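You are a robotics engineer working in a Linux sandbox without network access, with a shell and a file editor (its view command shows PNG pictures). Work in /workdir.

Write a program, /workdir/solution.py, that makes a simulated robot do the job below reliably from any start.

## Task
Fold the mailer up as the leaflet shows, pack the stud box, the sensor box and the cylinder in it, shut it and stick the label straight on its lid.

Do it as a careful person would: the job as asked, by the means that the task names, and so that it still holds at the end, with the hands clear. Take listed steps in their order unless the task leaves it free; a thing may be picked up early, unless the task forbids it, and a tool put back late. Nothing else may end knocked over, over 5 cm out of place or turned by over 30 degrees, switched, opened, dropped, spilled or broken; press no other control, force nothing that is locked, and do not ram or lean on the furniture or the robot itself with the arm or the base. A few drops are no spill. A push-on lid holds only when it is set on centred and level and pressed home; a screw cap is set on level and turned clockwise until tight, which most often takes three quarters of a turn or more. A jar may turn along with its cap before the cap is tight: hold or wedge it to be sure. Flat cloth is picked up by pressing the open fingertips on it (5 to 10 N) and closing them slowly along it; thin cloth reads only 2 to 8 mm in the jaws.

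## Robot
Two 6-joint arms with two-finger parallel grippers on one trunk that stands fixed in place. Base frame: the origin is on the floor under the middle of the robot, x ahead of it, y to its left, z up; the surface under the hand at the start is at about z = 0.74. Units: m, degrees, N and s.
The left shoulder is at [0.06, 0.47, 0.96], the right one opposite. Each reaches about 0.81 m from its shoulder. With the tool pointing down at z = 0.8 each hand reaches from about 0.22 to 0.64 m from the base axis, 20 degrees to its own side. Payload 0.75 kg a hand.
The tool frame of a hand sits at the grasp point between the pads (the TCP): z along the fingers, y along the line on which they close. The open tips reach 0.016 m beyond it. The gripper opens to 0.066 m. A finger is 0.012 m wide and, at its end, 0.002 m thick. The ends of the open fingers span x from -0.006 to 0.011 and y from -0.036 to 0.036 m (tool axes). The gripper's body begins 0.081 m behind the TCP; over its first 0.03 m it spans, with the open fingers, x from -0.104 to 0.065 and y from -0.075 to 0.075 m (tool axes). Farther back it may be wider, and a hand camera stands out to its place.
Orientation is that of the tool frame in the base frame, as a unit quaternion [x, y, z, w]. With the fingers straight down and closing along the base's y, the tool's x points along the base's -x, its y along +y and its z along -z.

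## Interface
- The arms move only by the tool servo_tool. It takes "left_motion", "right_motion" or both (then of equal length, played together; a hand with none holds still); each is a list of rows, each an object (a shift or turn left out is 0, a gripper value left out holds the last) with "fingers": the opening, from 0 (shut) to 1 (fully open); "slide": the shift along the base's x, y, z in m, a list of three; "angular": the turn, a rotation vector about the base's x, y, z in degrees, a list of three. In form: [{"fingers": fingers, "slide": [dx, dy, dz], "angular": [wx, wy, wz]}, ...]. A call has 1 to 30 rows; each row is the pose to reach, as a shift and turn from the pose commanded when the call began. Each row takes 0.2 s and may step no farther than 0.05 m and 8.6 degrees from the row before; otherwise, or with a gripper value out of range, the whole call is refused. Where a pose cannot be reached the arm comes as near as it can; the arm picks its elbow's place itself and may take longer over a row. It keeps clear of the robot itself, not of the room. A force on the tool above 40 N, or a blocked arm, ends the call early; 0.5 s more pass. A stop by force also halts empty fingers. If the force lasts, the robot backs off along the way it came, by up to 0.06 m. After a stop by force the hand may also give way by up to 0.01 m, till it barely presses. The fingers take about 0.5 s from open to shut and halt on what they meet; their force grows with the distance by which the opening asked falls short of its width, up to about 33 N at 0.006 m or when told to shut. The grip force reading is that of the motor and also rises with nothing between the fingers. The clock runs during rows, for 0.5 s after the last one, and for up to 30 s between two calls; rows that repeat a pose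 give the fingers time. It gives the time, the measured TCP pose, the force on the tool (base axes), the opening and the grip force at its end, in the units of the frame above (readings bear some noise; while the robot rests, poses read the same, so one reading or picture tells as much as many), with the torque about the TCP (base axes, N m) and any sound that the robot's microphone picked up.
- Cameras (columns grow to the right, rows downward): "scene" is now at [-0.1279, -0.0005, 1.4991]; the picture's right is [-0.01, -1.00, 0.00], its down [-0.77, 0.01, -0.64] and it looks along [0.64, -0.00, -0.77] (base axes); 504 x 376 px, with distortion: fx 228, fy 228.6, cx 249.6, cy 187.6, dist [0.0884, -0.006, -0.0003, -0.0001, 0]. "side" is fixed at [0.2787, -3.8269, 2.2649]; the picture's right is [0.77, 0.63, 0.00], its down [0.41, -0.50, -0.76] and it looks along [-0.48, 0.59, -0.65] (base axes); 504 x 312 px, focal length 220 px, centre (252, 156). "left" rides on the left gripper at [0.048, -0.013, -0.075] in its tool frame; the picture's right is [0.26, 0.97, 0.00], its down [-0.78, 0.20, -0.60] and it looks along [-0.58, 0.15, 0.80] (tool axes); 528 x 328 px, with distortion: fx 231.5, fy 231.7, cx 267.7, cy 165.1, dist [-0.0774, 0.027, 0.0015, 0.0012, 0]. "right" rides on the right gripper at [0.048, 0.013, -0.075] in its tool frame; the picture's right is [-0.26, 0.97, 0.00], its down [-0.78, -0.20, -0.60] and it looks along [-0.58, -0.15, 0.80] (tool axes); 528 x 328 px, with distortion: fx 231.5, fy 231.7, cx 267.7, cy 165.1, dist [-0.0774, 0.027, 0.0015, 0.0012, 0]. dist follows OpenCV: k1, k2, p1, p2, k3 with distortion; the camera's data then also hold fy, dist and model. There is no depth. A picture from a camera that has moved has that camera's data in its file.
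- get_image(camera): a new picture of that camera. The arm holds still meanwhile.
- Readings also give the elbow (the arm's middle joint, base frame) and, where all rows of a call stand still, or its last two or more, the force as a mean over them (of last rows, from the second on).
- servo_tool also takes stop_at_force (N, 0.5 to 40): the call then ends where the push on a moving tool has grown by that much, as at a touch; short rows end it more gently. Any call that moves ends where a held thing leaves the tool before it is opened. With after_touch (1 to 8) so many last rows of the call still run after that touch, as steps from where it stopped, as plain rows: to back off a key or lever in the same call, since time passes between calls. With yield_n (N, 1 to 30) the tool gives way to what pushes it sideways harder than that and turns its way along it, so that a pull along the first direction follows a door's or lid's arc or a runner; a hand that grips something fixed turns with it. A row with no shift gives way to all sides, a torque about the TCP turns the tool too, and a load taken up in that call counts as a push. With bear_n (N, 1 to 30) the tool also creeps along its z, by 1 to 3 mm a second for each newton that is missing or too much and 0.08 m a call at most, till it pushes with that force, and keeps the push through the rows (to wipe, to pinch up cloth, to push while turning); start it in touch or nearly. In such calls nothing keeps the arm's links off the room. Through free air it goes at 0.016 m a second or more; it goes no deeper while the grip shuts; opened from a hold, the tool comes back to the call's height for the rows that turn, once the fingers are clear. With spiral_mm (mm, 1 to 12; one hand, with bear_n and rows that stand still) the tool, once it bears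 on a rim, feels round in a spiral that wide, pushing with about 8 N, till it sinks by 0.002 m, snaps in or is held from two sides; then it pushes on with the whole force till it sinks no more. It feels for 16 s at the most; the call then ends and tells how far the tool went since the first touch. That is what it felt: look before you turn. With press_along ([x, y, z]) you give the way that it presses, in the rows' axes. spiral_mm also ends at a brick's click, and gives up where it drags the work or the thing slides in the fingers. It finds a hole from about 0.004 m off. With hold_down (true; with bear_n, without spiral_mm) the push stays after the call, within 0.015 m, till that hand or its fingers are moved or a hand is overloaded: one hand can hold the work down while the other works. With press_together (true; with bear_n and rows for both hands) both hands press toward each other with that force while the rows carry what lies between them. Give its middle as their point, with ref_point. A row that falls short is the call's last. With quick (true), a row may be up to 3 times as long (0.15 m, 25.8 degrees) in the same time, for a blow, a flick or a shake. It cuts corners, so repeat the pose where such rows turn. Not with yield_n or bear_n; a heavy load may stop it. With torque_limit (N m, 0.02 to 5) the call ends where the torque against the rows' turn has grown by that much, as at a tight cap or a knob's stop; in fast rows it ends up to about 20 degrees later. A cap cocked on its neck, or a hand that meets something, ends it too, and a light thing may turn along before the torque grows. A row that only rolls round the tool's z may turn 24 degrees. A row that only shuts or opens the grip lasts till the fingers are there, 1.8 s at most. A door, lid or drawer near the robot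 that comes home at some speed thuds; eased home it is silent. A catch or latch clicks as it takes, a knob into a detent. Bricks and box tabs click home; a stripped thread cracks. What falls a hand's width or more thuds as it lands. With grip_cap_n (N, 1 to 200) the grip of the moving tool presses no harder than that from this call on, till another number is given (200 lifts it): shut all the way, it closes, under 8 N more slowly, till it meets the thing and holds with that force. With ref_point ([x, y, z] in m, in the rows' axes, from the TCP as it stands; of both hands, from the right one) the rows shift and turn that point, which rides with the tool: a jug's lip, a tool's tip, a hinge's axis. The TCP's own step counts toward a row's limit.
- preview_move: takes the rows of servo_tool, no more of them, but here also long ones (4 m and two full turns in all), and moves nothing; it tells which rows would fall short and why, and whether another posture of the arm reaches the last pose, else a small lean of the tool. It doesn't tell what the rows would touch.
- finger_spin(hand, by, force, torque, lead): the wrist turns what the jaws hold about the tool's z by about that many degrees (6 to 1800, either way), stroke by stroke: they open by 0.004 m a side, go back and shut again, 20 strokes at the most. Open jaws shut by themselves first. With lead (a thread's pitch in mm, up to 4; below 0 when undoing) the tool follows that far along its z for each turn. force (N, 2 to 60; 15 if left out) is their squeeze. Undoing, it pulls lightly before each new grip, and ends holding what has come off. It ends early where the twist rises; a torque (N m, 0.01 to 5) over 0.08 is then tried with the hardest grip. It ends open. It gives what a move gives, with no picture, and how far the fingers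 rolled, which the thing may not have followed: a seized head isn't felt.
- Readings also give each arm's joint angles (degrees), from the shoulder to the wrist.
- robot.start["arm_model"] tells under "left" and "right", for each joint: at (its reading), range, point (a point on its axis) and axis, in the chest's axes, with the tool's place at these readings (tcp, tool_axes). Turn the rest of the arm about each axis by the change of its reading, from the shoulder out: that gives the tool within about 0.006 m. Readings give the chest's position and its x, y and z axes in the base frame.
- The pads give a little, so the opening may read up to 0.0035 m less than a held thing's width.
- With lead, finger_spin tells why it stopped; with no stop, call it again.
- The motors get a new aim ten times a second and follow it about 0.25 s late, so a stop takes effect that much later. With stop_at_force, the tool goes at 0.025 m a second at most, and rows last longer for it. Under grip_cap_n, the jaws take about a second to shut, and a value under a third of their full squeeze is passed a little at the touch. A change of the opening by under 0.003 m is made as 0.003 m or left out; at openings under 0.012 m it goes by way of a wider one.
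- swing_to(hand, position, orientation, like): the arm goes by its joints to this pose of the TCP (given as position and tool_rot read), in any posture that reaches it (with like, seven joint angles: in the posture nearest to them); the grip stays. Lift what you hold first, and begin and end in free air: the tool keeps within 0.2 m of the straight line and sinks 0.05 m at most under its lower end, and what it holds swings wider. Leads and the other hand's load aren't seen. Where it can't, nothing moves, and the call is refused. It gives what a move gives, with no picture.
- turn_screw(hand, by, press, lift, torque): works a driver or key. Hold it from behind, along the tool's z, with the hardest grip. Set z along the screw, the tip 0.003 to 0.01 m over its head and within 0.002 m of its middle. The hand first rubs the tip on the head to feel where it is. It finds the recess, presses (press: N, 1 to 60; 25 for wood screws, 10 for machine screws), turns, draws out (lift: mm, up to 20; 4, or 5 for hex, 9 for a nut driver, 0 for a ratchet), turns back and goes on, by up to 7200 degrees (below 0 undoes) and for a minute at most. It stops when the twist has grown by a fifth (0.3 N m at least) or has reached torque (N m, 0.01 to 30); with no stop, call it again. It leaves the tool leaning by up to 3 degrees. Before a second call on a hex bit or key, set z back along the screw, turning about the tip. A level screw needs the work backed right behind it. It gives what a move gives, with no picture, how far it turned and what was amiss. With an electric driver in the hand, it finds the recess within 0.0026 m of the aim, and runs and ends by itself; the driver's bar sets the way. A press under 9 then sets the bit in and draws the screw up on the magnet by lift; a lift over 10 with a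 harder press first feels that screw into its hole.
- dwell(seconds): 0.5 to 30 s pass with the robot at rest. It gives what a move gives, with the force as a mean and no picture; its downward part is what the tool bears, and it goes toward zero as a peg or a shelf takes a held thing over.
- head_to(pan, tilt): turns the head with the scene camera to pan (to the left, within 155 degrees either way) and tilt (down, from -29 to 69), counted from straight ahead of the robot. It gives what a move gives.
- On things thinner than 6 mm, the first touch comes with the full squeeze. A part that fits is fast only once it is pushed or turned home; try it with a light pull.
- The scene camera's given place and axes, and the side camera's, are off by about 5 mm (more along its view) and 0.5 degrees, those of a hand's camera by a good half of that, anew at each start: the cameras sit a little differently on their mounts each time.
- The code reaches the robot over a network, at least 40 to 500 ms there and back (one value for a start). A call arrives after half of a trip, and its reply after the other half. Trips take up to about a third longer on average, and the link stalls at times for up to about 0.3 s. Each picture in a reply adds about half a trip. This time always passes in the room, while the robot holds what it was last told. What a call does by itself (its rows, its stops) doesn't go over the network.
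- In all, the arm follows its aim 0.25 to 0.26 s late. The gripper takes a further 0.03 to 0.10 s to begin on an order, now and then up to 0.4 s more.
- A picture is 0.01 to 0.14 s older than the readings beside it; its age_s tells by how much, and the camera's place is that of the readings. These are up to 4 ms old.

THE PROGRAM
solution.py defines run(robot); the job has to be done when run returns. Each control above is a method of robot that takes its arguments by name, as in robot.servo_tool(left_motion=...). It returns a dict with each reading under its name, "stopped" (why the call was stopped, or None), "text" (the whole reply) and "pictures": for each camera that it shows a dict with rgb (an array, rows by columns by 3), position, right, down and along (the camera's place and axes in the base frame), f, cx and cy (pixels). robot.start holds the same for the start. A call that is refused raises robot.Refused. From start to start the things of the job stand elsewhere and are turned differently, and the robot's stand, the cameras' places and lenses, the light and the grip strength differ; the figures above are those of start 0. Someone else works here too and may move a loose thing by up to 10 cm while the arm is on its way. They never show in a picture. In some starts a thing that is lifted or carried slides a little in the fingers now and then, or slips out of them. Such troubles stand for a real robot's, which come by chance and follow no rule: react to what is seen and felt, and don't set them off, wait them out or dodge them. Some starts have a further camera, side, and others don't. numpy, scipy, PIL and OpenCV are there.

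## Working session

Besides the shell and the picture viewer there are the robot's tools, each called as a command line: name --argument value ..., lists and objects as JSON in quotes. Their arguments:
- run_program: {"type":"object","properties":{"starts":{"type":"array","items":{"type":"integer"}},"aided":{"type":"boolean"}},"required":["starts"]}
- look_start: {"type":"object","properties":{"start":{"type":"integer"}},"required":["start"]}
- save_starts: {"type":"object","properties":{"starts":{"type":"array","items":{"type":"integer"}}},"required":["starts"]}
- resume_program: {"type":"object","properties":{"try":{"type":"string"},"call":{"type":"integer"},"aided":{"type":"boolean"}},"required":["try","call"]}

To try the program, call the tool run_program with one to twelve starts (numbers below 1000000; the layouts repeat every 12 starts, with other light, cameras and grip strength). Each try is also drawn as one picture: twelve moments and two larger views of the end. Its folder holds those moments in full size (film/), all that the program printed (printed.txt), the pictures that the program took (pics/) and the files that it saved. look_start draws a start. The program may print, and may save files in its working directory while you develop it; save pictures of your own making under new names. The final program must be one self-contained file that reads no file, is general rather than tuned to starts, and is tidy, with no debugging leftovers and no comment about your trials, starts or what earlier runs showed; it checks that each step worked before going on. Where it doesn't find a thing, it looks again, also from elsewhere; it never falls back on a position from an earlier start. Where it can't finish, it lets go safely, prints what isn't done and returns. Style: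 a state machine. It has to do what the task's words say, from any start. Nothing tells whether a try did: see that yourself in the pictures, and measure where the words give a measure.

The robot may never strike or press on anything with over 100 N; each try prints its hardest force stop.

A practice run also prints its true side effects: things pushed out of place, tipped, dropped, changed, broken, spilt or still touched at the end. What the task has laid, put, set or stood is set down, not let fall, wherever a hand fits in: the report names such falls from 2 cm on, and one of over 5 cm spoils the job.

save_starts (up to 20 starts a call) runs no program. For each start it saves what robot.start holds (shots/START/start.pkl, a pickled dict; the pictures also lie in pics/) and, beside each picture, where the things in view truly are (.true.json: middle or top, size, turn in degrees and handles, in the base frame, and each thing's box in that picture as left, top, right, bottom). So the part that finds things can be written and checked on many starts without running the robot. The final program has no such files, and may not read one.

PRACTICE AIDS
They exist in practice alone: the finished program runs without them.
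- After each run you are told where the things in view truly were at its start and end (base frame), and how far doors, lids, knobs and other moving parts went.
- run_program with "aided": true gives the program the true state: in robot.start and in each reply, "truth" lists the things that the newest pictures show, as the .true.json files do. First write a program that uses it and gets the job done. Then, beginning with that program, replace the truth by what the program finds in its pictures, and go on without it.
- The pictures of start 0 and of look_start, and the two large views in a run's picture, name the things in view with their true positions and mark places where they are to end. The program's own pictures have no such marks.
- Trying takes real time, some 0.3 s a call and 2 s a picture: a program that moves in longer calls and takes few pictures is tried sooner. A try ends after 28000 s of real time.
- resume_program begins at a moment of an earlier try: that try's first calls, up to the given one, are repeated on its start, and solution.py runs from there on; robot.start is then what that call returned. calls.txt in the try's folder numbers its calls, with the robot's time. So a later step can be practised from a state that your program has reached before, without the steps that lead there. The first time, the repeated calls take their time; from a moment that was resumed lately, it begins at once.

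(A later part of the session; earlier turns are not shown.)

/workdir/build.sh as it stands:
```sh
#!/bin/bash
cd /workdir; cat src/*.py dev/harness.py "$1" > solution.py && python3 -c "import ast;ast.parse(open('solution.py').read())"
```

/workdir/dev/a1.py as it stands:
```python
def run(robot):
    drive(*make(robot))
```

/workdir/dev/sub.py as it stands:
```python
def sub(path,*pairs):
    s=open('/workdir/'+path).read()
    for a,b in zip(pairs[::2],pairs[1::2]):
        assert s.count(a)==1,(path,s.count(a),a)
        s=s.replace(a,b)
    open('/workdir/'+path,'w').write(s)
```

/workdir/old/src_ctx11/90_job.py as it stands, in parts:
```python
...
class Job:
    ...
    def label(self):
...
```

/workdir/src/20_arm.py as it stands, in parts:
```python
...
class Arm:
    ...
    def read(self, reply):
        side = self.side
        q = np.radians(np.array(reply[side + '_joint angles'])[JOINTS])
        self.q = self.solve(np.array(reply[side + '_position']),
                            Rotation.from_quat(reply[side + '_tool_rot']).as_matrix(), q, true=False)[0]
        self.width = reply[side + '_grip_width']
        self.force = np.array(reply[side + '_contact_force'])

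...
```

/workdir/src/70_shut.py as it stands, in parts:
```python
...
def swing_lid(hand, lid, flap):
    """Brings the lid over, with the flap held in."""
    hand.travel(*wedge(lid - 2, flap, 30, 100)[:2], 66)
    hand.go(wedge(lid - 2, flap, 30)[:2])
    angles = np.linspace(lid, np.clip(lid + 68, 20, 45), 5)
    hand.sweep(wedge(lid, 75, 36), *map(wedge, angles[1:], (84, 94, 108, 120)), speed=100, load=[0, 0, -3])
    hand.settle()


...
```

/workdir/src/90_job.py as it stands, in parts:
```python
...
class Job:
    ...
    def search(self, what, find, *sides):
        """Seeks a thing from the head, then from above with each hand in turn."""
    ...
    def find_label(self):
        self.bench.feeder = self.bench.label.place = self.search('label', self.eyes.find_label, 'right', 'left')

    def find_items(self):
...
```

```bash
cd /workdir; tail -n +7 runs/097_start140/log.txt | grep -v -E "travel|relax|let_go|free" | cut -c1-140 | head -70
```

```text
575 step.shut m(5,3,1,a-2,t0) fl=69 | r(-23,-25,95)e(0,-0,-1)f(-3,-6,2)w0
576 shut.grip m(5,3,1,a-2,t0) fl=67 | l(-43,66,88)e(2,4,-3)f(2,-0,0)w59
577 step.shut m(5,4,1,a-2,t0)  | l(-65,157,136)e(1,2,-6)f(3,-2,-4)w59
578 step.shut m(5,4,1,a-1,t0) fl=53 li=86 | r(-26,-24,73)e(3,1,8)f(-1,-4,10)w0
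579 shut.press m(5,4,1,a-2,t0) fl=43 | r(-26,-24,72)e(3,1,6)f(2,-0,18)w0
586 SEE (0.3545, 0.0730, 2.8) li:50 fl:55 ; m(1,-0,1,a0,t0) li=51 | 
TROUBLE shut: the lid does not stay shut
step:2350 shut:2216
588 attempt.grip m(1,-0,1,a0,t0)  | l(31,235,145)e(2,3,-3)f(-4,1,0)w66
589 attempt.back_off m(1,-0,1,a0,t0)  | l(31,276,203)e(0,4,-2)f(1,-1,-4)w66
591 attempt.grip m(1,-0,1,a0,t0)  | r(2,-244,144)e(-2,-1,-3)f(-1,0,2)w66
592 attempt.back_off m(1,-0,1,a0,t0)  | r(2,-281,203)e(-0,2,-2)f(1,-1,-3)w66
597 SEE (0.3549, 0.0730, 2.8) fr:86/91 ba:91 li:50 fl:55 !Lw:103/94 !Rw:86/95 ; m(1,-0,1,a0,t0)  | 
=== flap call 597 t=1013
602 SEE (0.3548, 0.0732, 2.8) li:50 !Lw:103/94 !Rw:86/95 ; m(1,-1,1,a0,t0)  | 
604 flap.open_lid m(1,-1,1,a0,t0)  | l(-66,58,122)e(0,3,-3)f(-2,3,-2)w40
605 open_lid.grip m(1,-2,1,a-1,t0)  | l(-65,57,122)e(1,2,-3)f(-3,3,-1)w2
607 flap.open_lid m(1,-3,1,a0,t0) fl=68 li=-29 | l(88,57,188)e(2,2,-2)f(5,-2,-2)w2
608 open_lid.grip m(1,-3,1,a0,t0) li=-31 | l(87,57,188)e(1,2,-2)f(4,-1,-2)w30
609 open_lid.back_off m(1,-3,1,a0,t0)  | l(80,156,195)e(1,2,-4)f(4,-1,-3)w30
614 SEE (0.3551, 0.0710, 3.0) li:-31 fl:69 !Lw:103/94 ; m(1,-0,1,a-0,t0)  | 
=== flap call 614 t=1048
619 SEE (0.3549, 0.0710, 3.1) li:-31 !Lw:104/94 ; m(1,-0,1,a-0,t0)  | 
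=== wings call 619 t=1052
=== shut call 619 t=1052
623 shut.swing_lid m(1,-0,1,a-0,t0)  | l(107,64,154)e(2,2,-3)f(-5,3,2)w66
624 swing_lid.sweep m(8,-1,1,a-4,t0) fl=110 li=46 | l(-6,64,118)e(-0,2,-5)f(3,-3,-0)w42
   [628] stopped in row 8 (left hand): the held thing left the tool; the commanded pose is now the measured one
629 tuck_flap.sweep m(7,0,1,a-3,t0) fl=103 li=73 | l(-37,62,84)e(-0,-0,-2)f(3,-2,0)w36 r(7,-238,147)e(-1,-2,-3)f(1,2,-2)w66
631 step.shut m(7,0,1,a-3,t0)  | r(-23,-25,94)e(0,-0,-2)f(-2,-4,1)w0
632 shut.grip m(7,0,1,a-3,t0)  | l(-38,63,82)e(-2,1,-3)f(1,0,0)w52
633 step.shut m(7,0,1,a-3,t0)  | l(-70,154,130)e(-1,-1,-1)f(3,-2,-5)w52
634 step.shut m(7,2,1,a-3,t0) fl=96 li=83 | r(-25,-22,77)e(4,3,12)f(0,-5,18)w0
635 shut.press m(7,3,1,a-3,t0)  | r(-25,-22,77)e(4,3,12)f(0,-4,22)w0
642 SEE (0.3603, 0.0750, 0.4) li:84 !fl:83/96 ;   | 
TROUBLE shut: the lid does not stay shut
step:2350 shut:2216
644 attempt.grip   | l(19,232,149)e(2,1,0)f(1,-1,0)w66
645 attempt.back_off   | l(18,272,205)e(1,1,-2)f(-0,-1,-3)w66
647 attempt.grip   | r(11,-240,145)e(-1,0,-1)f(0,-0,2)w66
648 attempt.back_off   | r(12,-279,202)e(1,2,-2)f(-1,1,-3)w66
653 SEE (0.3605, 0.0750, 0.5) fr:88 ba:90 li:84 !fl:83/96 !Lw:67/94 !Rw:80/95 ;   | 
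=== flap call 653 t=1115
658 SEE (0.3602, 0.0750, 0.4) li:84 !fl:83/96 !Lw:67/94 !Rw:81/95 ;   | 
=== shut call 658 t=1120
660 step.shut   | r(-27,-25,78)e(1,-0,1)f(-2,-5,2)w0
661 shut.grip   | l(20,235,147)e(-2,0,-3)f(-1,1,1)w66
662 step.shut   | l(11,292,245)e(-1,0,-2)f(0,-0,-4)w66
663 step.shut   | r(-26,-22,77)e(3,3,12)f(1,-4,18)w0
664 shut.press   | r(-26,-22,77)e(3,3,12)f(3,-0,23)w0
671 SEE (0.3606, 0.0764, 0.4) li:84 !fl:82/95 ;   | 
```

```bash
cd /workdir; python3 - <<'E'
exec(open('/workdir/dev/sub.py').read())
sub('src/70_shut.py','np.clip(lid + 68, 20, 45)','np.clip(lid + 55, 20, 45)')
sub('src/90_job.py','''        self.bench.feeder = self.bench.label.place = self.search('label', self.eyes.find_label, 'right', 'left')
''','''        def find(views):
            return self.eyes.find_label(views) or self.bench.feeder and self.eyes.find_label(views, self.bench.feeder, 28)

        self.bench.feeder = self.bench.label.place = self.search('label', find, 'right', 'left')
''')
E
python3 dev/dry.py all 2 3 5 11; ./build.sh dev/a1.py
```

```text
2 27 t=884
3 26 t=861
5 24 t=826
11 27 t=881
   step.take_label right right base n=5 min -1
```

run_program --starts '[144,145,146,147,148,149,150,151,152,153,154,155]' --aided true

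```text
start 144: the program ran to its end; ended at 949 s after 554 calls; force stops 0; side effects: none; picture: runs/098_start144/film.png
truly, at the start (base frame, m): mailer middle [0.329, 0.059, 0.741], turned -108.0 degrees; stud box middle [0.405, 0.331, 0.749], turned 165.0 degrees; mailer inside top [0.333, 0.058, 0.743], turned -108.0 degrees; sensor box middle [0.588, 0.24, 0.748], turned -63.0 degrees; cylinder middle [0.439, 0.439, 0.748], turned 104.0 degrees; label middle [0.444, -0.253, 0.815], turned -125.0 degrees; mailer right back ear middle [0.374, -0.082, 0.741], turned to 0.0 degrees (shut 90.0, open 0.0); mailer right outer wall middle [0.289, -0.064, 0.741], turned to -0.0 degrees (shut 90.0, open 0.0); mailer right wall top middle [0.278, -0.097, 0.741], turned to 0.0 degrees (shut 90.0, open 0.0); mailer right inner wall middle [0.267, -0.13, 0.741], turned to 0.0 degrees (shut 90.0, open 0.0); mailer left inner wall middle [0.391, 0.249, 0.741], turned to 0.0 degrees (shut 90.0, open 0.0); mailer back wall middle [0.413, 0.032, 0.741], turned to -0.0 degrees (shut 90.0, open 0.0); mailer right lid wing middle [0.461, -0.1, 0.741], turned to 0.0 degrees (shut 90.0, open 0.0); mailer left wall top middle [0.38, 0.216, 0.741], turned to 0.0 degrees (shut 90.0, open 0.0); mailer right front ear middle [0.209, -0.028, 0.741], turned to -0.0 degrees (shut 90.0, open 0.0); mailer lid middle [0.495, 0.005, 0.741], turned to -0.0 degrees (shut 90.0, open 0.0)
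truly, at the end (base frame, m): mailer middle [0.36, 0.121, 0.741], turned -90.0 degrees; stud box middle [0.348, 0.395, 0.749], turned 165.0 degrees; mailer inside top [0.364, 0.121, 0.743], turned -90.0 degrees; sensor box middle [0.545, 0.309, 0.748], turned -64.0 degrees; cylinder middle [0.439, 0.439, 0.748], turned 104.0 degrees; label middle [0.444, -0.253, 0.815], turned -125.0 degrees; mailer left wall top middle [0.36, 0.216, 0.805], turned to 88.0 degrees (shut 90.0, open 0.0); mailer left lid wing middle [0.458, 0.232, 0.843], turned to -0.1 degrees (shut 90.0, open 0.0); mailer left front ear middle [0.328, 0.216, 0.772], turned to 89.5 degrees (shut 90.0, open 0.0); mailer left outer wall middle [0.36, 0.22, 0.773], turned to 89.5 degrees (shut 90.0, open 0.0); mailer left inner wall middle [0.36, 0.213, 0.774], turned to 91.4 degrees (shut 90.0, open 0.0); label feeder middle [0.48, -0.279, 0.777], turned -125.0 degrees; orange sensor plug middle [0.532, -0.573, 0.765], turned -90.0 degrees; mailer front wall middle [0.303, 0.121, 0.773], turned to 89.0 degrees (shut 90.0, open 0.0); mailer lid middle [0.458, 0.121, 0.842], turned to -44.4 degrees (shut 90.0, open 0.0); mailer tuck flap middle [0.518, 0.122, 0.899], turned to -0.1 degrees (shut 90.0, open 0.0)
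truly, parts that move: mailer right back ear turns from 90 (shut) to 0 (open) degrees: 0 at the start, -22.1 to 138 on the way, 78.1 at the end; mailer right outer wall turns from 90 (shut) to 0 (open) degrees: -0 at the start, -0.1 to 74.1 on the way, 18.7 at the end; mailer right wall top turns from 90 (shut) to 0 (open) degrees: 0 at the start, 0 to 124.3 on the way, 72.6 at the end; mailer right inner wall turns from 90 (shut) to 0 (open) degrees: 0 at the start, -19.5 to 23.2 on the way, -0.2 at the end; mailer left inner wall turns from 90 (shut) to 0 (open) degrees: 0 at the start, -2.3 to 108.8 on the way, 91.4 at the end; mailer back wall turns from 90 (shut) to 0 (open) degrees: -0 at the start, -0 to 131.6 on the way, 88 at the end; mailer right lid wing turns from 90 (shut) to 0 (open) degrees: 0 at the start, -5.7 to 0 on the way, -0.4 at the end; mailer left wall top turns from 90 (shut) to 0 (open) degrees: 0 at the start, 0 to 99.2 on the way, 88 at the end
@411 right side: the right side does not stay up
@438 right side: the right inner wall could not be gripped
@466 right side: the right inner wall could not be gripped
@494 right side: the right inner wall could not be gripped
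@521 right side: the right inner wall could not be gripped
@546 right side: the right inner wall could not be gripped
@554 not done: the mailer is not folded up; the stud box is not packed; the sensor box is not packed; the cylinder 
right side@505 right side@532 done@554 t=948 real=1544

start 145: the program ran to its end; ended at 1220 s after 678 calls; force stops 0; side effects: none; picture: runs/098_start145/film.png
truly, at the start (base frame, m): mailer middle [0.325, 0.04, 0.741], turned -77.0 degrees; stud box middle [0.446, 0.344, 0.749], turned 151.0 degrees; mailer inside top [0.329, 0.041, 0.743], turned -77.0 degrees; sensor box middle [0.436, 0.257, 0.748], turned -176.0 degrees; cylinder middle [0.215, 0.376, 0.748], turned -56.0 degrees; label middle [0.409, -0.29, 0.815], turned -105.0 degrees; mailer left inner wall middle [0.279, 0.233, 0.741], turned to 0.0 degrees (shut 90.0, open 0.0); mailer right front ear middle [0.268, -0.097, 0.741], turned to -0.0 degrees (shut 90.0, open 0.0); mailer left wall top middle [0.287, 0.2, 0.741], turned to 0.0 degrees (shut 90.0, open 0.0); mailer right outer wall middle [0.355, -0.087, 0.741], turned to -0.0 degrees (shut 90.0, open 0.0); mailer left back ear middle [0.382, 0.176, 0.741], turned to 0.0 degrees (shut 90.0, open 0.0); mailer front wall middle [0.239, 0.019, 0.741], turned to 0.0 degrees (shut 90.0, open 0.0); mailer right wall top middle [0.363, -0.121, 0.741], turned to 0.0 degrees (shut 90.0, open 0.0); mailer left lid wing middle [0.47, 0.187, 0.741], turned to 0.0 degrees (shut 90.0, open 0.0); mailer left outer wall middle [0.295, 0.166, 0.741], turned to -0.0 degrees (shut 90.0, open 0.0); mailer right inner wall middle [0.37, -0.154, 0.741], turned to 0.0 degrees (shut 90.0, open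 0.0)
truly, at the end (base frame, m): mailer inside top [0.352, 0.091, 0.743], turned -91.0 degrees; label middle [0.347, 0.072, 0.804], turned -92.0 degrees; label feeder middle [0.452, -0.301, 0.777], turned -105.0 degrees; mailer left wall top middle [0.351, 0.187, 0.804], turned to 90.7 degrees (shut 90.0, open 0.0); mailer left outer wall middle [0.351, 0.19, 0.773], turned to 89.6 degrees (shut 90.0, open 0.0); mailer left inner wall middle [0.351, 0.183, 0.773], turned to 88.6 degrees (shut 90.0, open 0.0); mailer left lid wing middle [0.352, 0.176, 0.779], turned to 95.1 degrees (shut 90.0, open 0.0); orange sensor plug middle [0.481, -0.627, 0.765], turned -90.0 degrees; orange sensor plug middle [0.481, -0.673, 0.765], turned -90.0 degrees; mailer lid middle [0.349, 0.092, 0.802], turned to 91.5 degrees (shut 90.0, open 0.0); mailer front wall middle [0.292, 0.093, 0.773], turned to 89.4 degrees (shut 90.0, open 0.0); yellow sensor lead middle [0.567, -0.6, 0.754]; mailer back wall middle [0.404, 0.09, 0.773], turned to 90.9 degrees (shut 90.0, open 0.0); orange sensor plug middle [0.481, -0.727, 0.765], turned -90.0 degrees
truly, parts that move: mailer left inner wall turns from 90 (shut) to 0 (open) degrees: 0 at the start, -0.8 to 109.8 on the way, 88.6 at the end; mailer right front ear turns from 90 (shut) to 0 (open) degrees: -0 at the start, -39.1 to 150 on the way, 89.5 at the end; mailer left wall top turns from 90 (shut) to 0 (open) degrees: 0 at the start, -0.4 to 99 on the way, 90.7 at the end; mailer right outer wall turns from 90 (shut) to 0 (open) degrees: -0 at the start, -0 to 90.4 on the way, 89.6 at the end; mailer left back ear turns from 90 (shut) to 0 (open) degrees: 0 at the start, -25.3 to 145.4 on the way, 89.5 at the end; mailer front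 wall turns from 90 (shut) to 0 (open) degrees: 0 at the start, 0 to 151.2 on the way, 89.4 at the end; mailer right wall top turns from 90 (shut) to 0 (open) degrees: 0 at the start, 0 to 99.4 on the way, 89.6 at the end; mailer left lid wing turns from 90 (shut) to 0 (open) degrees: 0 at the start, -14.4 to 172 on the way, 95.1 at the end
@477 pack: a move was cut short (out of reach)
press label@627 finish@668 done@678 t=1220 real=2081

start 146: the program ran to its end; ended at 1221 s after 683 calls; force stops 0; side effects: none; picture: runs/098_start146/film.png
truly, at the start (base frame, m): mailer middle [0.291, 0.009, 0.741], turned -95.0 degrees; stud box middle [0.233, 0.347, 0.749], turned -79.0 degrees; mailer inside top [0.295, 0.008, 0.743], turned -95.0 degrees; sensor box middle [0.373, 0.317, 0.748], turned -90.0 degrees; cylinder middle [0.52, 0.319, 0.748], turned 50.0 degrees; label middle [0.449, -0.286, 0.815], turned -99.0 degrees; mailer left inner wall middle [0.31, 0.207, 0.741], turned to 0.0 degrees (shut 90.0, open 0.0); mailer back wall middle [0.379, 0.0, 0.741], turned to -0.0 degrees (shut 90.0, open 0.0); mailer right back ear middle [0.366, -0.119, 0.741], turned to 0.0 degrees (shut 90.0, open 0.0); mailer left wall top middle [0.307, 0.173, 0.741], turned to 0.0 degrees (shut 90.0, open 0.0); mailer right outer wall middle [0.279, -0.121, 0.741], turned to -0.0 degrees (shut 90.0, open 0.0); mailer left back ear middle [0.389, 0.12, 0.741], turned to 0.0 degrees (shut 90.0, open 0.0); mailer lid middle [0.465, -0.008, 0.741], turned to -0.0 degrees (shut 90.0, open 0.0); mailer right lid wing middle [0.455, -0.117, 0.741], turned to 0.0 degrees (shut 90.0, open 0.0); mailer left outer wall middle [0.303, 0.138, 0.741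], turned to -0.0 degrees (shut 90.0, open 0.0); mailer right wall top middle [0.276, -0.155, 0.741], turned to 0.0 degrees (shut 90.0, open 0.0)
truly, at the end (base frame, m): mailer middle [0.342, 0.086, 0.741], turned -96.0 degrees; mailer inside top [0.346, 0.086, 0.743], turned -96.0 degrees; sensor box middle [0.352, 0.14, 0.751], turned 176.0 degrees; cylinder middle [0.342, 0.027, 0.751], turned -6.0 degrees; label middle [0.339, 0.063, 0.804], turned -98.0 degrees; mailer left wall top middle [0.353, 0.181, 0.805], turned to 89.0 degrees (shut 90.0, open 0.0); label feeder middle [0.493, -0.293, 0.777], turned -99.0 degrees; mailer left outer wall middle [0.353, 0.184, 0.773], turned to 89.6 degrees (shut 90.0, open 0.0); mailer left inner wall middle [0.352, 0.177, 0.774], turned to 90.4 degrees (shut 90.0, open 0.0); mailer left lid wing middle [0.353, 0.17, 0.779], turned to 95.1 degrees (shut 90.0, open 0.0); orange sensor plug middle [0.531, -0.573, 0.765], turned -90.0 degrees; mailer lid middle [0.343, 0.086, 0.802], turned to 91.5 degrees (shut 90.0, open 0.0); mailer front wall middle [0.286, 0.092, 0.773], turned to 89.4 degrees (shut 90.0, open 0.0); mailer tuck flap middle [0.289, 0.092, 0.772], turned to 88.1 degrees (shut 90.0, open 0.0); mailer back wall middle [0.398, 0.08, 0.773], turned to 91.0 degrees (shut 90.0, open 0.0)
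truly, parts that move: mailer left inner wall turns from 90 (shut) to 0 (open) degrees: 0 at the start, -0.1 to 110 on the way, 90.4 at the end; mailer back wall turns from 90 (shut) to 0 (open) degrees: -0 at the start, -0 to 132 on the way, 91 at the end; mailer right back ear turns from 90 (shut) to 0 (open) degrees: 0 at the start, -21.5 to 138.9 on the way, 89.5 at the end; mailer left wall top turns from 90 (shut) to 0 (open) degrees: 0 at the start, -4.6 to 98.7 on the way, 89 at the end; mailer right outer wall turns from 90 (shut) to 0 (open) degrees: -0 at the start, -0.1 to 90.4 on the way, 89.6 at the end; mailer left back ear turns from 90 (shut) to 0 (open) degrees: 0 at the start, -21.5 to 143.1 on the way, 89.5 at the end; mailer lid turns from 90 (shut) to 0 (open) degrees: -0 at the start, -79.6 to 91.5 on the way, 91.5 at the end; mailer right lid wing turns from 90 (shut) to 0 (open) degrees: 0 at the start, -2.2 to 172 on the way, 95.1 at the end
press label@628 finish@671 done@683 t=1221 real=2001

start 147: the program ran to its end; ended at 1136 s after 667 calls; force stops 0; side effects: none; picture: runs/098_start147/film.png
truly, at the start (base frame, m): mailer middle [0.295, 0.027, 0.741], turned -82.0 degrees; stud box middle [0.332, 0.475, 0.749], turned 17.0 degrees; mailer inside top [0.299, 0.028, 0.743], turned -82.0 degrees; sensor box middle [0.39, 0.316, 0.748], turned 6.0 degrees; cylinder middle [0.604, 0.239, 0.748], turned -170.0 degrees; label middle [0.482, -0.27, 0.815], turned -108.0 degrees; mailer back wall middle [0.382, 0.04, 0.741], turned to -0.0 degrees (shut 90.0, open 0.0); mailer right back ear middle [0.398, -0.079, 0.741], turned to 0.0 degrees (shut 90.0, open 0.0); mailer right outer wall middle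 [0.314, -0.101, 0.741], turned to -0.0 degrees (shut 90.0, open 0.0); mailer right wall top middle [0.319, -0.136, 0.741], turned to 0.0 degrees (shut 90.0, open 0.0); mailer right lid wing middle [0.484, -0.056, 0.741], turned to 0.0 degrees (shut 90.0, open 0.0); mailer lid middle [0.467, 0.053, 0.741], turned to -0.0 degrees (shut 90.0, open 0.0); mailer front wall middle [0.208, 0.014, 0.741], turned to 0.0 degrees (shut 90.0, open 0.0); mailer right inner wall middle [0.324, -0.17, 0.741], turned to 0.0 degrees (shut 90.0, open 0.0); mailer right front ear middle [0.227, -0.104, 0.741], turned to -0.0 degrees (shut 90.0, open 0.0); mailer left back ear middle [0.363, 0.159, 0.741], turned to 0.0 degrees (shut 90.0, open 0.0)
truly, at the end (base frame, m): mailer middle [0.361, 0.084, 0.741], turned -90.0 degrees; mailer inside top [0.365, 0.084, 0.743], turned -90.0 degrees; label middle [0.361, 0.06, 0.804], turned -91.0 degrees; mailer left wall top middle [0.361, 0.179, 0.805], turned to 87.8 degrees (shut 90.0, open 0.0); mailer left outer wall middle [0.361, 0.183, 0.773], turned to 89.6 degrees (shut 90.0, open 0.0); mailer left inner wall middle [0.361, 0.176, 0.774], turned to 91.6 degrees (shut 90.0, open 0.0); mailer left lid wing middle [0.362, 0.169, 0.779], turned to 95.3 degrees (shut 90.0, open 0.0); label feeder middle [0.525, -0.283, 0.777], turned -108.0 degrees; orange sensor plug middle [0.531, -0.573, 0.765], turned -90.0 degrees; mailer lid middle [0.361, 0.084, 0.802], turned to 91.5 degrees (shut 90.0, open 0.0); mailer front wall middle [0.304, 0.084, 0.773], turned to 89.3 degrees (shut 90.0, open 0.0); mailer back wall middle [0.417, 0.084, 0.773], turned to 90.9 degrees (shut 90.0, open 0.0)
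truly, parts that move: mailer back wall turns from 90 (shut) to 0 (open) degrees: -0 at the start, -0 to 135.4 on the way, 90.9 at the end; mailer right back ear turns from 90 (shut) to 0 (open) degrees: 0 at the start, -29.3 to 138.9 on the way, 89.5 at the end; mailer right outer wall turns from 90 (shut) to 0 (open) degrees: -0 at the start, -0 to 90.4 on the way, 89.6 at the end; mailer right wall top turns from 90 (shut) to 0 (open) degrees: 0 at the start, -2.1 to 99.2 on the way, 91 at the end; mailer right lid wing turns from 90 (shut) to 0 (open) degrees: 0 at the start, -5.6 to 172 on the way, 95.1 at the end; mailer lid turns from 90 (shut) to 0 (open) degrees: -0 at the start, -83.9 to 91.5 on the way, 91.5 at the end; mailer front wall turns from 90 (shut) to 0 (open) degrees: 0 at the start, 0 to 150.2 on the way, 89.3 at the end; mailer right inner wall turns from 90 (shut) to 0 (open) degrees: 0 at the start, -0.1 to 109.1 on the way, 88.3 at the end
press label@609 finish@657 done@667 t=1136 real=1941

start 148: the program ran to its end; ended at 1337 s after 743 calls; force stops 1, the hardest at 50 N; side effects: none; picture: runs/098_start148/film.png
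truly, at the start (base frame, m): mailer middle [0.293, 0.146, 0.741], turned -59.0 degrees; stud box middle [0.257, 0.369, 0.749], turned -54.0 degrees; mailer inside top [0.296, 0.148, 0.743], turned -59.0 degrees; sensor box middle [0.321, 0.484, 0.748], turned 52.0 degrees; cylinder middle [0.541, 0.376, 0.748], turned -81.0 degrees; label middle [0.262, -0.262, 0.815], turned -103.0 degrees; mailer right front ear middle [0.28, -0.001, 0.741], turned to -0.0 degrees (shut 90.0, open 0.0); mailer right outer wall middle [0.359, 0.034, 0.741], turned to -0.0 degrees (shut 90.0, open 0.0); mailer front wall middle [0.217, 0.101, 0.741], turned to 0.0 degrees (shut 90.0, open 0.0); mailer right wall top middle [0.377, 0.004, 0.741], turned to 0.0 degrees (shut 90.0, open 0.0); mailer right inner wall middle [0.395, -0.025, 0.741], turned to 0.0 degrees (shut 90.0, open 0.0); mailer right back ear middle [0.428, 0.087, 0.741], turned to 0.0 degrees (shut 90.0, open 0.0); mailer back wall middle [0.368, 0.191, 0.741], turned to -0.0 degrees (shut 90.0, open 0.0); mailer left outer wall middle [0.226, 0.258, 0.741], turned to -0.0 degrees (shut 90.0, open 0.0); mailer right lid wing middle [0.499, 0.141, 0.741], turned to 0.0 degrees (shut 90.0, open 0.0); mailer lid middle [0.442, 0.235, 0.741], turned to -0.0 degrees (shut 90.0, open 0.0)
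truly, at the end (base frame, m): label middle [0.347, 0.058, 0.804], turned -86.0 degrees; label feeder middle [0.306, -0.274, 0.777], turned -102.0 degrees; mailer left wall top middle [0.347, 0.167, 0.805], turned to 87.4 degrees (shut 90.0, open 0.0); mailer left outer wall middle [0.347, 0.171, 0.773], turned to 89.6 degrees (shut 90.0, open 0.0); orange sensor plug middle [0.531, -0.523, 0.765], turned -90.0 degrees; mailer left lid wing middle [0.349, 0.157, 0.779], turned to 94.7 degrees (shut 90.0, open 0.0); orange sensor plug middle [0.531, -0.577, 0.765], turned -90.0 degrees; orange sensor plug middle [0.531, -0.623, 0.765], turned -90.0 degrees; mailer lid middle [0.353, 0.072, 0.802], turned to 91.5 degrees (shut 90.0, open 0.0); mailer front wall middle [0.296, 0.069, 0.773], turned to 89.4 degrees (shut 90.0, open 0.0); yellow sensor lead middle [0.617, -0.55, 0.754]; mailer back wall middle [0.409, 0.076, 0.773], turned to 90.9 degrees (shut 90.0, open 0.0)
truly, parts that move: mailer right front ear turns from 90 (shut) to 0 (open) degrees: -0 at the start, -35.9 to 149.2 on the way, 89.5 at the end; mailer right outer wall turns from 90 (shut) to 0 (open) degrees: -0 at the start, -0.1 to 90.4 on the way, 89.6 at the end; mailer front wall turns from 90 (shut) to 0 (open) degrees: 0 at the start, 0 to 150.4 on the way, 89.4 at the end; mailer right wall top turns from 90 (shut) to 0 (open) degrees: 0 at the start, -3.1 to 93.1 on the way, 90.2 at the end; mailer right inner wall turns from 90 (shut) to 0 (open) degrees: 0 at the start, 0 to 112 on the way, 89.1 at the end; mailer right back ear turns from 90 (shut) to 0 (open) degrees: 0 at the start, -41 to 139.5 on the way, 89.5 at the end; mailer back wall turns from 90 (shut) to 0 (open) degrees: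 -0 at the start, -0 to 140.9 on the way, 90.9 at the end; mailer left outer wall turns from 90 (shut) to 0 (open) degrees: -0 at the start, -0 to 93.5 on the way, 89.6 at the end
@397 right lock: the right wall did not lock
@606 take label: the fingers have met the feeder
@629 take label: the fingers have met the feeder
@664 lay label: a move was cut short (stopped in row 2 (left hand): the force on the tool passed its limit at 50 N 
press label@694 finish@733 done@743 t=1337 real=2310

start 149: the program ran to its end; ended at 1199 s after 667 calls; force stops 0; side effects: none; picture: runs/098_start149/film.png
truly, at the start (base frame, m): mailer middle [0.357, 0.131, 0.741], turned -115.0 degrees; stud box middle [0.568, 0.303, 0.749], turned 151.0 degrees; mailer inside top [0.361, 0.13, 0.743], turned -115.0 degrees; sensor box middle [0.306, 0.442, 0.748], turned 177.0 degrees; cylinder middle [0.535, 0.472, 0.748], turned -60.0 degrees; label middle [0.393, -0.263, 0.815], turned -88.0 degrees; mailer right outer wall middle [0.302, 0.014, 0.741], turned to -0.0 degrees (shut 90.0, open 0.0); mailer right wall top middle [0.287, -0.018, 0.741], turned to 0.0 degrees (shut 90.0, open 0.0); mailer right inner wall middle [0.273, -0.049, 0.741], turned to 0.0 degrees (shut 90.0, open 0.0); mailer right front ear middle [0.228, 0.059, 0.741], turned to -0.0 degrees (shut 90.0, open 0.0); mailer right back ear middle [0.385, -0.014, 0.741], turned to 0.0 degrees (shut 90.0, open 0.0); mailer front wall middle [0.278, 0.168, 0.741], turned to 0.0 degrees (shut 90.0, open 0.0); mailer back wall middle [0.437, 0.094, 0.741], turned to -0.0 degrees (shut 90.0, open 0.0); mailer left front ear middle [0.33, 0.277, 0.741], turned to -0.0 degrees (shut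 90.0, open 0.0); mailer left inner wall middle [0.442, 0.312, 0.741], turned to 0.0 degrees (shut 90.0, open 0.0); mailer right lid wing middle [0.469, -0.043, 0.741], turned to 0.0 degrees (shut 90.0, open 0.0)
truly, at the end (base frame, m): mailer middle [0.356, 0.101, 0.741], turned -91.0 degrees; stud box middle [0.568, 0.303, 0.749], turned 151.0 degrees; mailer inside top [0.36, 0.101, 0.743], turned -91.0 degrees; sensor box middle [0.306, 0.442, 0.748], turned 177.0 degrees; cylinder middle [0.535, 0.472, 0.748], turned -60.0 degrees; label middle [0.393, -0.263, 0.815], turned -88.0 degrees; mailer left wall top middle [0.357, 0.197, 0.805], turned to 82.8 degrees (shut 90.0, open 0.0); mailer left lid wing middle [0.455, 0.211, 0.842], turned to -0.3 degrees (shut 90.0, open 0.0); mailer left front ear middle [0.326, 0.197, 0.772], turned to 89.5 degrees (shut 90.0, open 0.0); label feeder middle [0.438, -0.261, 0.777], turned -88.0 degrees; mailer left outer wall middle [0.357, 0.2, 0.773], turned to 89.6 degrees (shut 90.0, open 0.0); mailer left inner wall middle [0.357, 0.193, 0.774], turned to 96.5 degrees (shut 90.0, open 0.0); orange sensor plug middle [0.582, -0.523, 0.765], turned -90.0 degrees; mailer front wall middle [0.3, 0.102, 0.773], turned to 89.9 degrees (shut 90.0, open 0.0); mailer lid middle [0.454, 0.1, 0.842], turned to -47.1 degrees (shut 90.0, open 0.0); orange sensor plug middle [0.582, -0.577, 0.765], turned -90.0 degrees
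truly, parts that move: mailer right outer wall turns from 90 (shut) to 0 (open) degrees: -0 at the start, -0.1 to 90.4 on the way, 51.5 at the end; mailer right wall top turns from 90 (shut) to 0 (open) degrees: 0 at the start, -3.1 to 72.3 on the way, 37.6 at the end; mailer right inner wall turns from 90 (shut) to 0 (open) degrees: 0 at the start, -0.1 to 119.5 on the way, 71.7 at the end; mailer right front ear turns from 90 (shut) to 0 (open) degrees: -0 at the start, -39.4 to 153.8 on the way, 88 at the end; mailer right back ear turns from 90 (shut) to 0 (open) degrees: 0 at the start, -32.3 to 141.2 on the way, 86.3 at the end; mailer front wall turns from 90 (shut) to 0 (open) degrees: 0 at the start, 0 to 151.3 on the way, 89.9 at the end; mailer back wall turns from 90 (shut) to 0 (open) degrees: -0 at the start, -0 to 131 on the way, 89.5 at the end; mailer left front ear turns from 90 (shut) to 0 (open) degrees: -0 at the start, -39.4 to 152.6 on the way, 89.5 at the end
@403 right lock: the right wall did not lock
@459 right lock: the right wall did not lock
@509 right lock: the right wall did not lock
@558 right lock: the right wall did not lock
@608 right lock: the right wall did not lock
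@659 right lock: the right wall did not lock
@667 not done: the mailer is not folded up; the stud box is not packed; the sensor box is not packed; the cylinder 
right side@619 right lock@630 done@667 t=1199 real=2103

start 150: the program ran to its end; ended at 1124 s after 652 calls; force stops 0; side effects: spares label is still touched; picture: runs/098_start150/film.png
truly, at the start (base frame, m): mailer middle [0.353, 0.106, 0.741], turned -125.0 degrees; stud box middle [0.276, 0.437, 0.749], turned -68.0 degrees; mailer inside top [0.356, 0.103, 0.743], turned -125.0 degrees; sensor box middle [0.508, 0.457, 0.748], turned -5.0 degrees; cylinder middle [0.37, 0.335, 0.748], turned 152.0 degrees; label middle [0.529, -0.3, 0.815], turned -53.0 degrees; mailer right outer wall middle [0.278, -0.001, 0.741], turned to -0.0 degrees (shut 90.0, open 0.0); mailer right wall top middle [0.258, -0.03, 0.741], turned to 0.0 degrees (shut 90.0, open 0.0); mailer right front ear middle [0.213, 0.057, 0.741], turned to -0.0 degrees (shut 90.0, open 0.0); mailer right back ear middle [0.355, -0.042, 0.741], turned to 0.0 degrees (shut 90.0, open 0.0); mailer right inner wall middle [0.239, -0.058, 0.741], turned to 0.0 degrees (shut 90.0, open 0.0); mailer front wall middle [0.281, 0.156, 0.741], turned to 0.0 degrees (shut 90.0, open 0.0); mailer back wall middle [0.425, 0.055, 0.741], turned to -0.0 degrees (shut 90.0, open 0.0); mailer right lid wing middle [0.433, -0.085, 0.741], turned to 0.0 degrees (shut 90.0, open 0.0); mailer lid middle [0.496, 0.006, 0.741], turned to -0.0 degrees (shut 90.0, open 0.0); mailer left front ear middle [0.35, 0.254, 0.741], turned to -0.0 degrees (shut 90.0, open 0.0)
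truly, at the end (base frame, m): mailer middle [0.339, 0.086, 0.741], turned -94.0 degrees; mailer inside top [0.343, 0.086, 0.743], turned -94.0 degrees; label middle [0.274, -0.391, 0.932], turned -159.0 degrees; mailer left wall top middle [0.345, 0.181, 0.805], turned to 81.1 degrees (shut 90.0, open 0.0); mailer left outer wall middle [0.345, 0.184, 0.773], turned to 89.6 degrees (shut 90.0, open 0.0); mailer left inner wall middle [0.344, 0.177, 0.775], turned to 98.2 degrees (shut 90.0, open 0.0); orange sensor plug middle [0.531, -0.573, 0.765], turned -90.0 degrees; mailer lid middle [0.339, 0.086, 0.802], turned to 91.2 degrees (shut 90.0, open 0.0); label feeder middle [0.565, -0.273, 0.777], turned -54.0 degrees; mailer front wall middle [0.282, 0.09, 0.773], turned to 89.2 degrees (shut 90.0, open 0.0); mailer back wall middle [0.394, 0.082, 0.773], turned to 91.1 degrees (shut 90.0, open 0.0)
truly, parts that move: mailer right outer wall turns from 90 (shut) to 0 (open) degrees: -0 at the start, -0 to 90.4 on the way, 89.6 at the end; mailer right wall top turns from 90 (shut) to 0 (open) degrees: 0 at the start, -3.4 to 99 on the way, 91.3 at the end; mailer right front ear turns from 90 (shut) to 0 (open) degrees: -0 at the start, -30.9 to 146.4 on the way, 89.5 at the end; mailer right back ear turns from 90 (shut) to 0 (open) degrees: 0 at the start, -22.7 to 142.8 on the way, 89.5 at the end; mailer right inner wall turns from 90 (shut) to 0 (open) degrees: 0 at the start, 0 to 107.5 on the way, 88.1 at the end; mailer front wall turns from 90 (shut) to 0 (open) degrees: 0 at the start, 0 to 149.2 on the way, 89.2 at the end; mailer back wall turns from 90 (shut) to 0 (open) degrees: -0 at the start, -0 to 131.9 on the way, 91.1 at the end; mailer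 right lid wing turns from 90 (shut) to 0 (open) degrees: 0 at the start, -6.1 to 172 on the way, 95.1 at the end
@566 lay label: a move was cut short (out of reach)
@582 lay label: a move was cut short (out of reach)
@596 lay label: a move was cut short (out of reach)
@612 lay label: a move was cut short (out of reach)
@626 lay label: a move was cut short (out of reach)
@642 lay label: a move was cut short (out of reach)
@652 not done: the label is not stuck on
lay label@615 lay label@629 done@652 t=1124 real=1976

start 151: the program ran to its end; ended at 1264 s after 679 calls; force stops 0; side effects: none; picture: runs/098_start151/film.png
truly, at the start (base frame, m): mailer middle [0.318, 0.061, 0.741], turned -108.0 degrees; stud box middle [0.356, 0.418, 0.749], turned 167.0 degrees; mailer inside top [0.322, 0.06, 0.743], turned -108.0 degrees; sensor box middle [0.47, 0.433, 0.748], turned -75.0 degrees; cylinder middle [0.462, 0.315, 0.748], turned 156.0 degrees; label middle [0.329, -0.281, 0.815], turned -82.0 degrees; mailer right outer wall middle [0.279, -0.063, 0.741], turned to -0.0 degrees (shut 90.0, open 0.0); mailer right wall top middle [0.268, -0.096, 0.741], turned to 0.0 degrees (shut 90.0, open 0.0); mailer right back ear middle [0.364, -0.079, 0.741], turned to 0.0 degrees (shut 90.0, open 0.0); mailer right inner wall middle [0.258, -0.128, 0.741], turned to 0.0 degrees (shut 90.0, open 0.0); mailer back wall middle [0.402, 0.035, 0.741], turned to -0.0 degrees (shut 90.0, open 0.0); mailer front wall middle [0.234, 0.088, 0.741], turned to 0.0 degrees (shut 90.0, open 0.0); mailer left inner wall middle [0.378, 0.251, 0.741], turned to 0.0 degrees (shut 90.0, open 0.0); mailer right lid wing middle [0.451, -0.097, 0.741],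 turned to 0.0 degrees (shut 90.0, open 0.0); mailer lid middle [0.484, 0.009, 0.741], turned to -0.0 degrees (shut 90.0, open 0.0); mailer left wall top middle [0.368, 0.219, 0.741], turned to 0.0 degrees (shut 90.0, open 0.0)
truly, at the end (base frame, m): mailer middle [0.36, 0.066, 0.741], turned -86.0 degrees; mailer inside top [0.364, 0.067, 0.743], turned -86.0 degrees; label middle [0.363, 0.047, 0.804], turned -85.0 degrees; label feeder middle [0.374, -0.275, 0.777], turned -82.0 degrees; mailer left wall top middle [0.353, 0.161, 0.805], turned to 86.0 degrees (shut 90.0, open 0.0); orange sensor plug middle [0.531, -0.523, 0.765], turned -90.0 degrees; mailer left outer wall middle [0.353, 0.164, 0.773], turned to 89.6 degrees (shut 90.0, open 0.0); mailer left inner wall middle [0.353, 0.157, 0.774], turned to 93.3 degrees (shut 90.0, open 0.0); orange sensor plug middle [0.531, -0.577, 0.765], turned -90.0 degrees; orange sensor plug middle [0.531, -0.677, 0.765], turned -90.0 degrees; mailer lid middle [0.36, 0.066, 0.802], turned to 91.5 degrees (shut 90.0, open 0.0); mailer front wall middle [0.303, 0.062, 0.773], turned to 89.4 degrees (shut 90.0, open 0.0); yellow sensor lead middle [0.617, -0.55, 0.754]; orange sensor plug middle [0.531, -0.723, 0.765], turned -90.0 degrees; mailer right wall top middle [0.367, -0.029, 0.805], turned to 89.9 degrees (shut 90.0, open 0.0); mailer back wall middle [0.416, 0.07, 0.773], turned to 90.9 degrees (shut 90.0, open 0.0)
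truly, parts that move: mailer right outer wall turns from 90 (shut) to 0 (open) degrees: -0 at the start, -0.1 to 90.4 on the way, 89.6 at the end; mailer right wall top turns from 90 (shut) to 0 (open) degrees: 0 at the start, -3.2 to 91.9 on the way, 89.9 at the end; mailer right back ear turns from 90 (shut) to 0 (open) degrees: 0 at the start, -24.1 to 141.7 on the way, 89.5 at the end; mailer right inner wall turns from 90 (shut) to 0 (open) degrees: 0 at the start, 0 to 112.6 on the way, 89.5 at the end; mailer back wall turns from 90 (shut) to 0 (open) degrees: -0 at the start, -0 to 134.6 on the way, 90.9 at the end; mailer front wall turns from 90 (shut) to 0 (open) degrees: 0 at the start, 0 to 149.8 on the way, 89.4 at the end; mailer left inner wall turns from 90 (shut) to 0 (open) degrees: 0 at the start, 0 to 109.7 on the way, 93.3 at the end; mailer right lid wing turns from 90 (shut) to 0 (open) degrees: 0 at the start, -6.3 to 172 on the way, 95.8 at the end
@407 right lock: the right wall did not lock
press label@631 finish@669 done@679 t=1264 real=2037

start 152: the program ran to its end; ended at 1391 s after 656 calls; force stops 0; side effects: none; picture: runs/098_start152/film.png
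truly, at the start (base frame, m): mailer middle [0.322, 0.077, 0.741], turned -45.0 degrees; stud box middle [0.286, 0.408, 0.749], turned -96.0 degrees; mailer inside top [0.324, 0.079, 0.743], turned -45.0 degrees; sensor box middle [0.374, 0.439, 0.748], turned 115.0 degrees; cylinder middle [0.496, 0.471, 0.748], turned -9.0 degrees; label middle [0.491, -0.303, 0.815], turned -74.0 degrees; mailer front wall middle [0.26, 0.014, 0.741], turned to 0.0 degrees (shut 90.0, open 0.0); mailer right front ear middle [0.346, -0.069, 0.741], turned to -0.0 degrees (shut 90.0, open 0.0); mailer right outer wall middle [0.414, -0.015, 0.741], turned to -0.0 degrees (shut 90.0, open 0.0); mailer back wall middle [0.384, 0.139, 0.741], turned to -0.0 degrees (shut 90.0, open 0.0); mailer left outer wall middle [0.229, 0.168, 0.741], turned to -0.0 degrees (shut 90.0, open 0.0); mailer right wall top middle [0.439, -0.039, 0.741], turned to 0.0 degrees (shut 90.0, open 0.0); mailer right back ear middle [0.468, 0.054, 0.741], turned to 0.0 degrees (shut 90.0, open 0.0); mailer left back ear middle [0.297, 0.223, 0.741], turned to 0.0 degrees (shut 90.0, open 0.0); mailer right inner wall middle [0.463, -0.063, 0.741], turned to 0.0 degrees (shut 90.0, open 0.0); mailer left inner wall middle [0.18, 0.217, 0.741], turned to 0.0 degrees (shut 90.0, open 0.0)
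truly, at the end (base frame, m): mailer inside top [0.349, 0.082, 0.743], turned -93.0 degrees; label middle [0.346, 0.068, 0.804], turned -94.0 degrees; mailer left wall top middle [0.351, 0.177, 0.805], turned to 86.3 degrees (shut 90.0, open 0.0); mailer left outer wall middle [0.351, 0.18, 0.773], turned to 89.6 degrees (shut 90.0, open 0.0); orange sensor plug middle [0.531, -0.573, 0.765], turned -90.0 degrees; label feeder middle [0.534, -0.291, 0.777], turned -74.0 degrees; orange sensor plug middle [0.531, -0.627, 0.765], turned -90.0 degrees; mailer lid middle [0.346, 0.082, 0.802], turned to 91.4 degrees (shut 90.0, open 0.0); mailer front wall middle [0.288, 0.085, 0.773], turned to 89.4 degrees (shut 90.0, open 0.0)
truly, parts that move: mailer front wall turns from 90 (shut) to 0 (open) degrees: 0 at the start, 0 to 151.6 on the way, 89.4 at the end; mailer right front ear turns from 90 (shut) to 0 (open) degrees: -0 at the start, -40.6 to 151.4 on the way, 89.5 at the end; mailer right outer wall turns from 90 (shut) to 0 (open) degrees: -0 at the start, -0.1 to 90.4 on the way, 89.6 at the end; mailer back wall turns from 90 (shut) to 0 (open) degrees: -0 at the start, -0 to 147.7 on the way, 91 at the end; mailer left outer wall turns from 90 (shut) to 0 (open) degrees: -0 at the start, -0 to 92.8 on the way, 89.6 at the end; mailer right wall top turns from 90 (shut) to 0 (open) degrees: 0 at the start, -3.1 to 90.1 on the way, 88.7 at the end; mailer right back ear turns from 90 (shut) to 0 (open) degrees: 0 at the start, -12.1 to 137.9 on the way, 89.5 at the end; mailer left back ear turns from 90 (shut) to 0 (open) degrees: 0 at the start, -27.6 to 143.9 on the way, 89.5 at the end
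press label@602 finish@643 done@656 t=1391 real=2156

start 153: the program ran to its end; ended at 1200 s after 641 calls; force stops 0; side effects: none; picture: runs/098_start153/film.png
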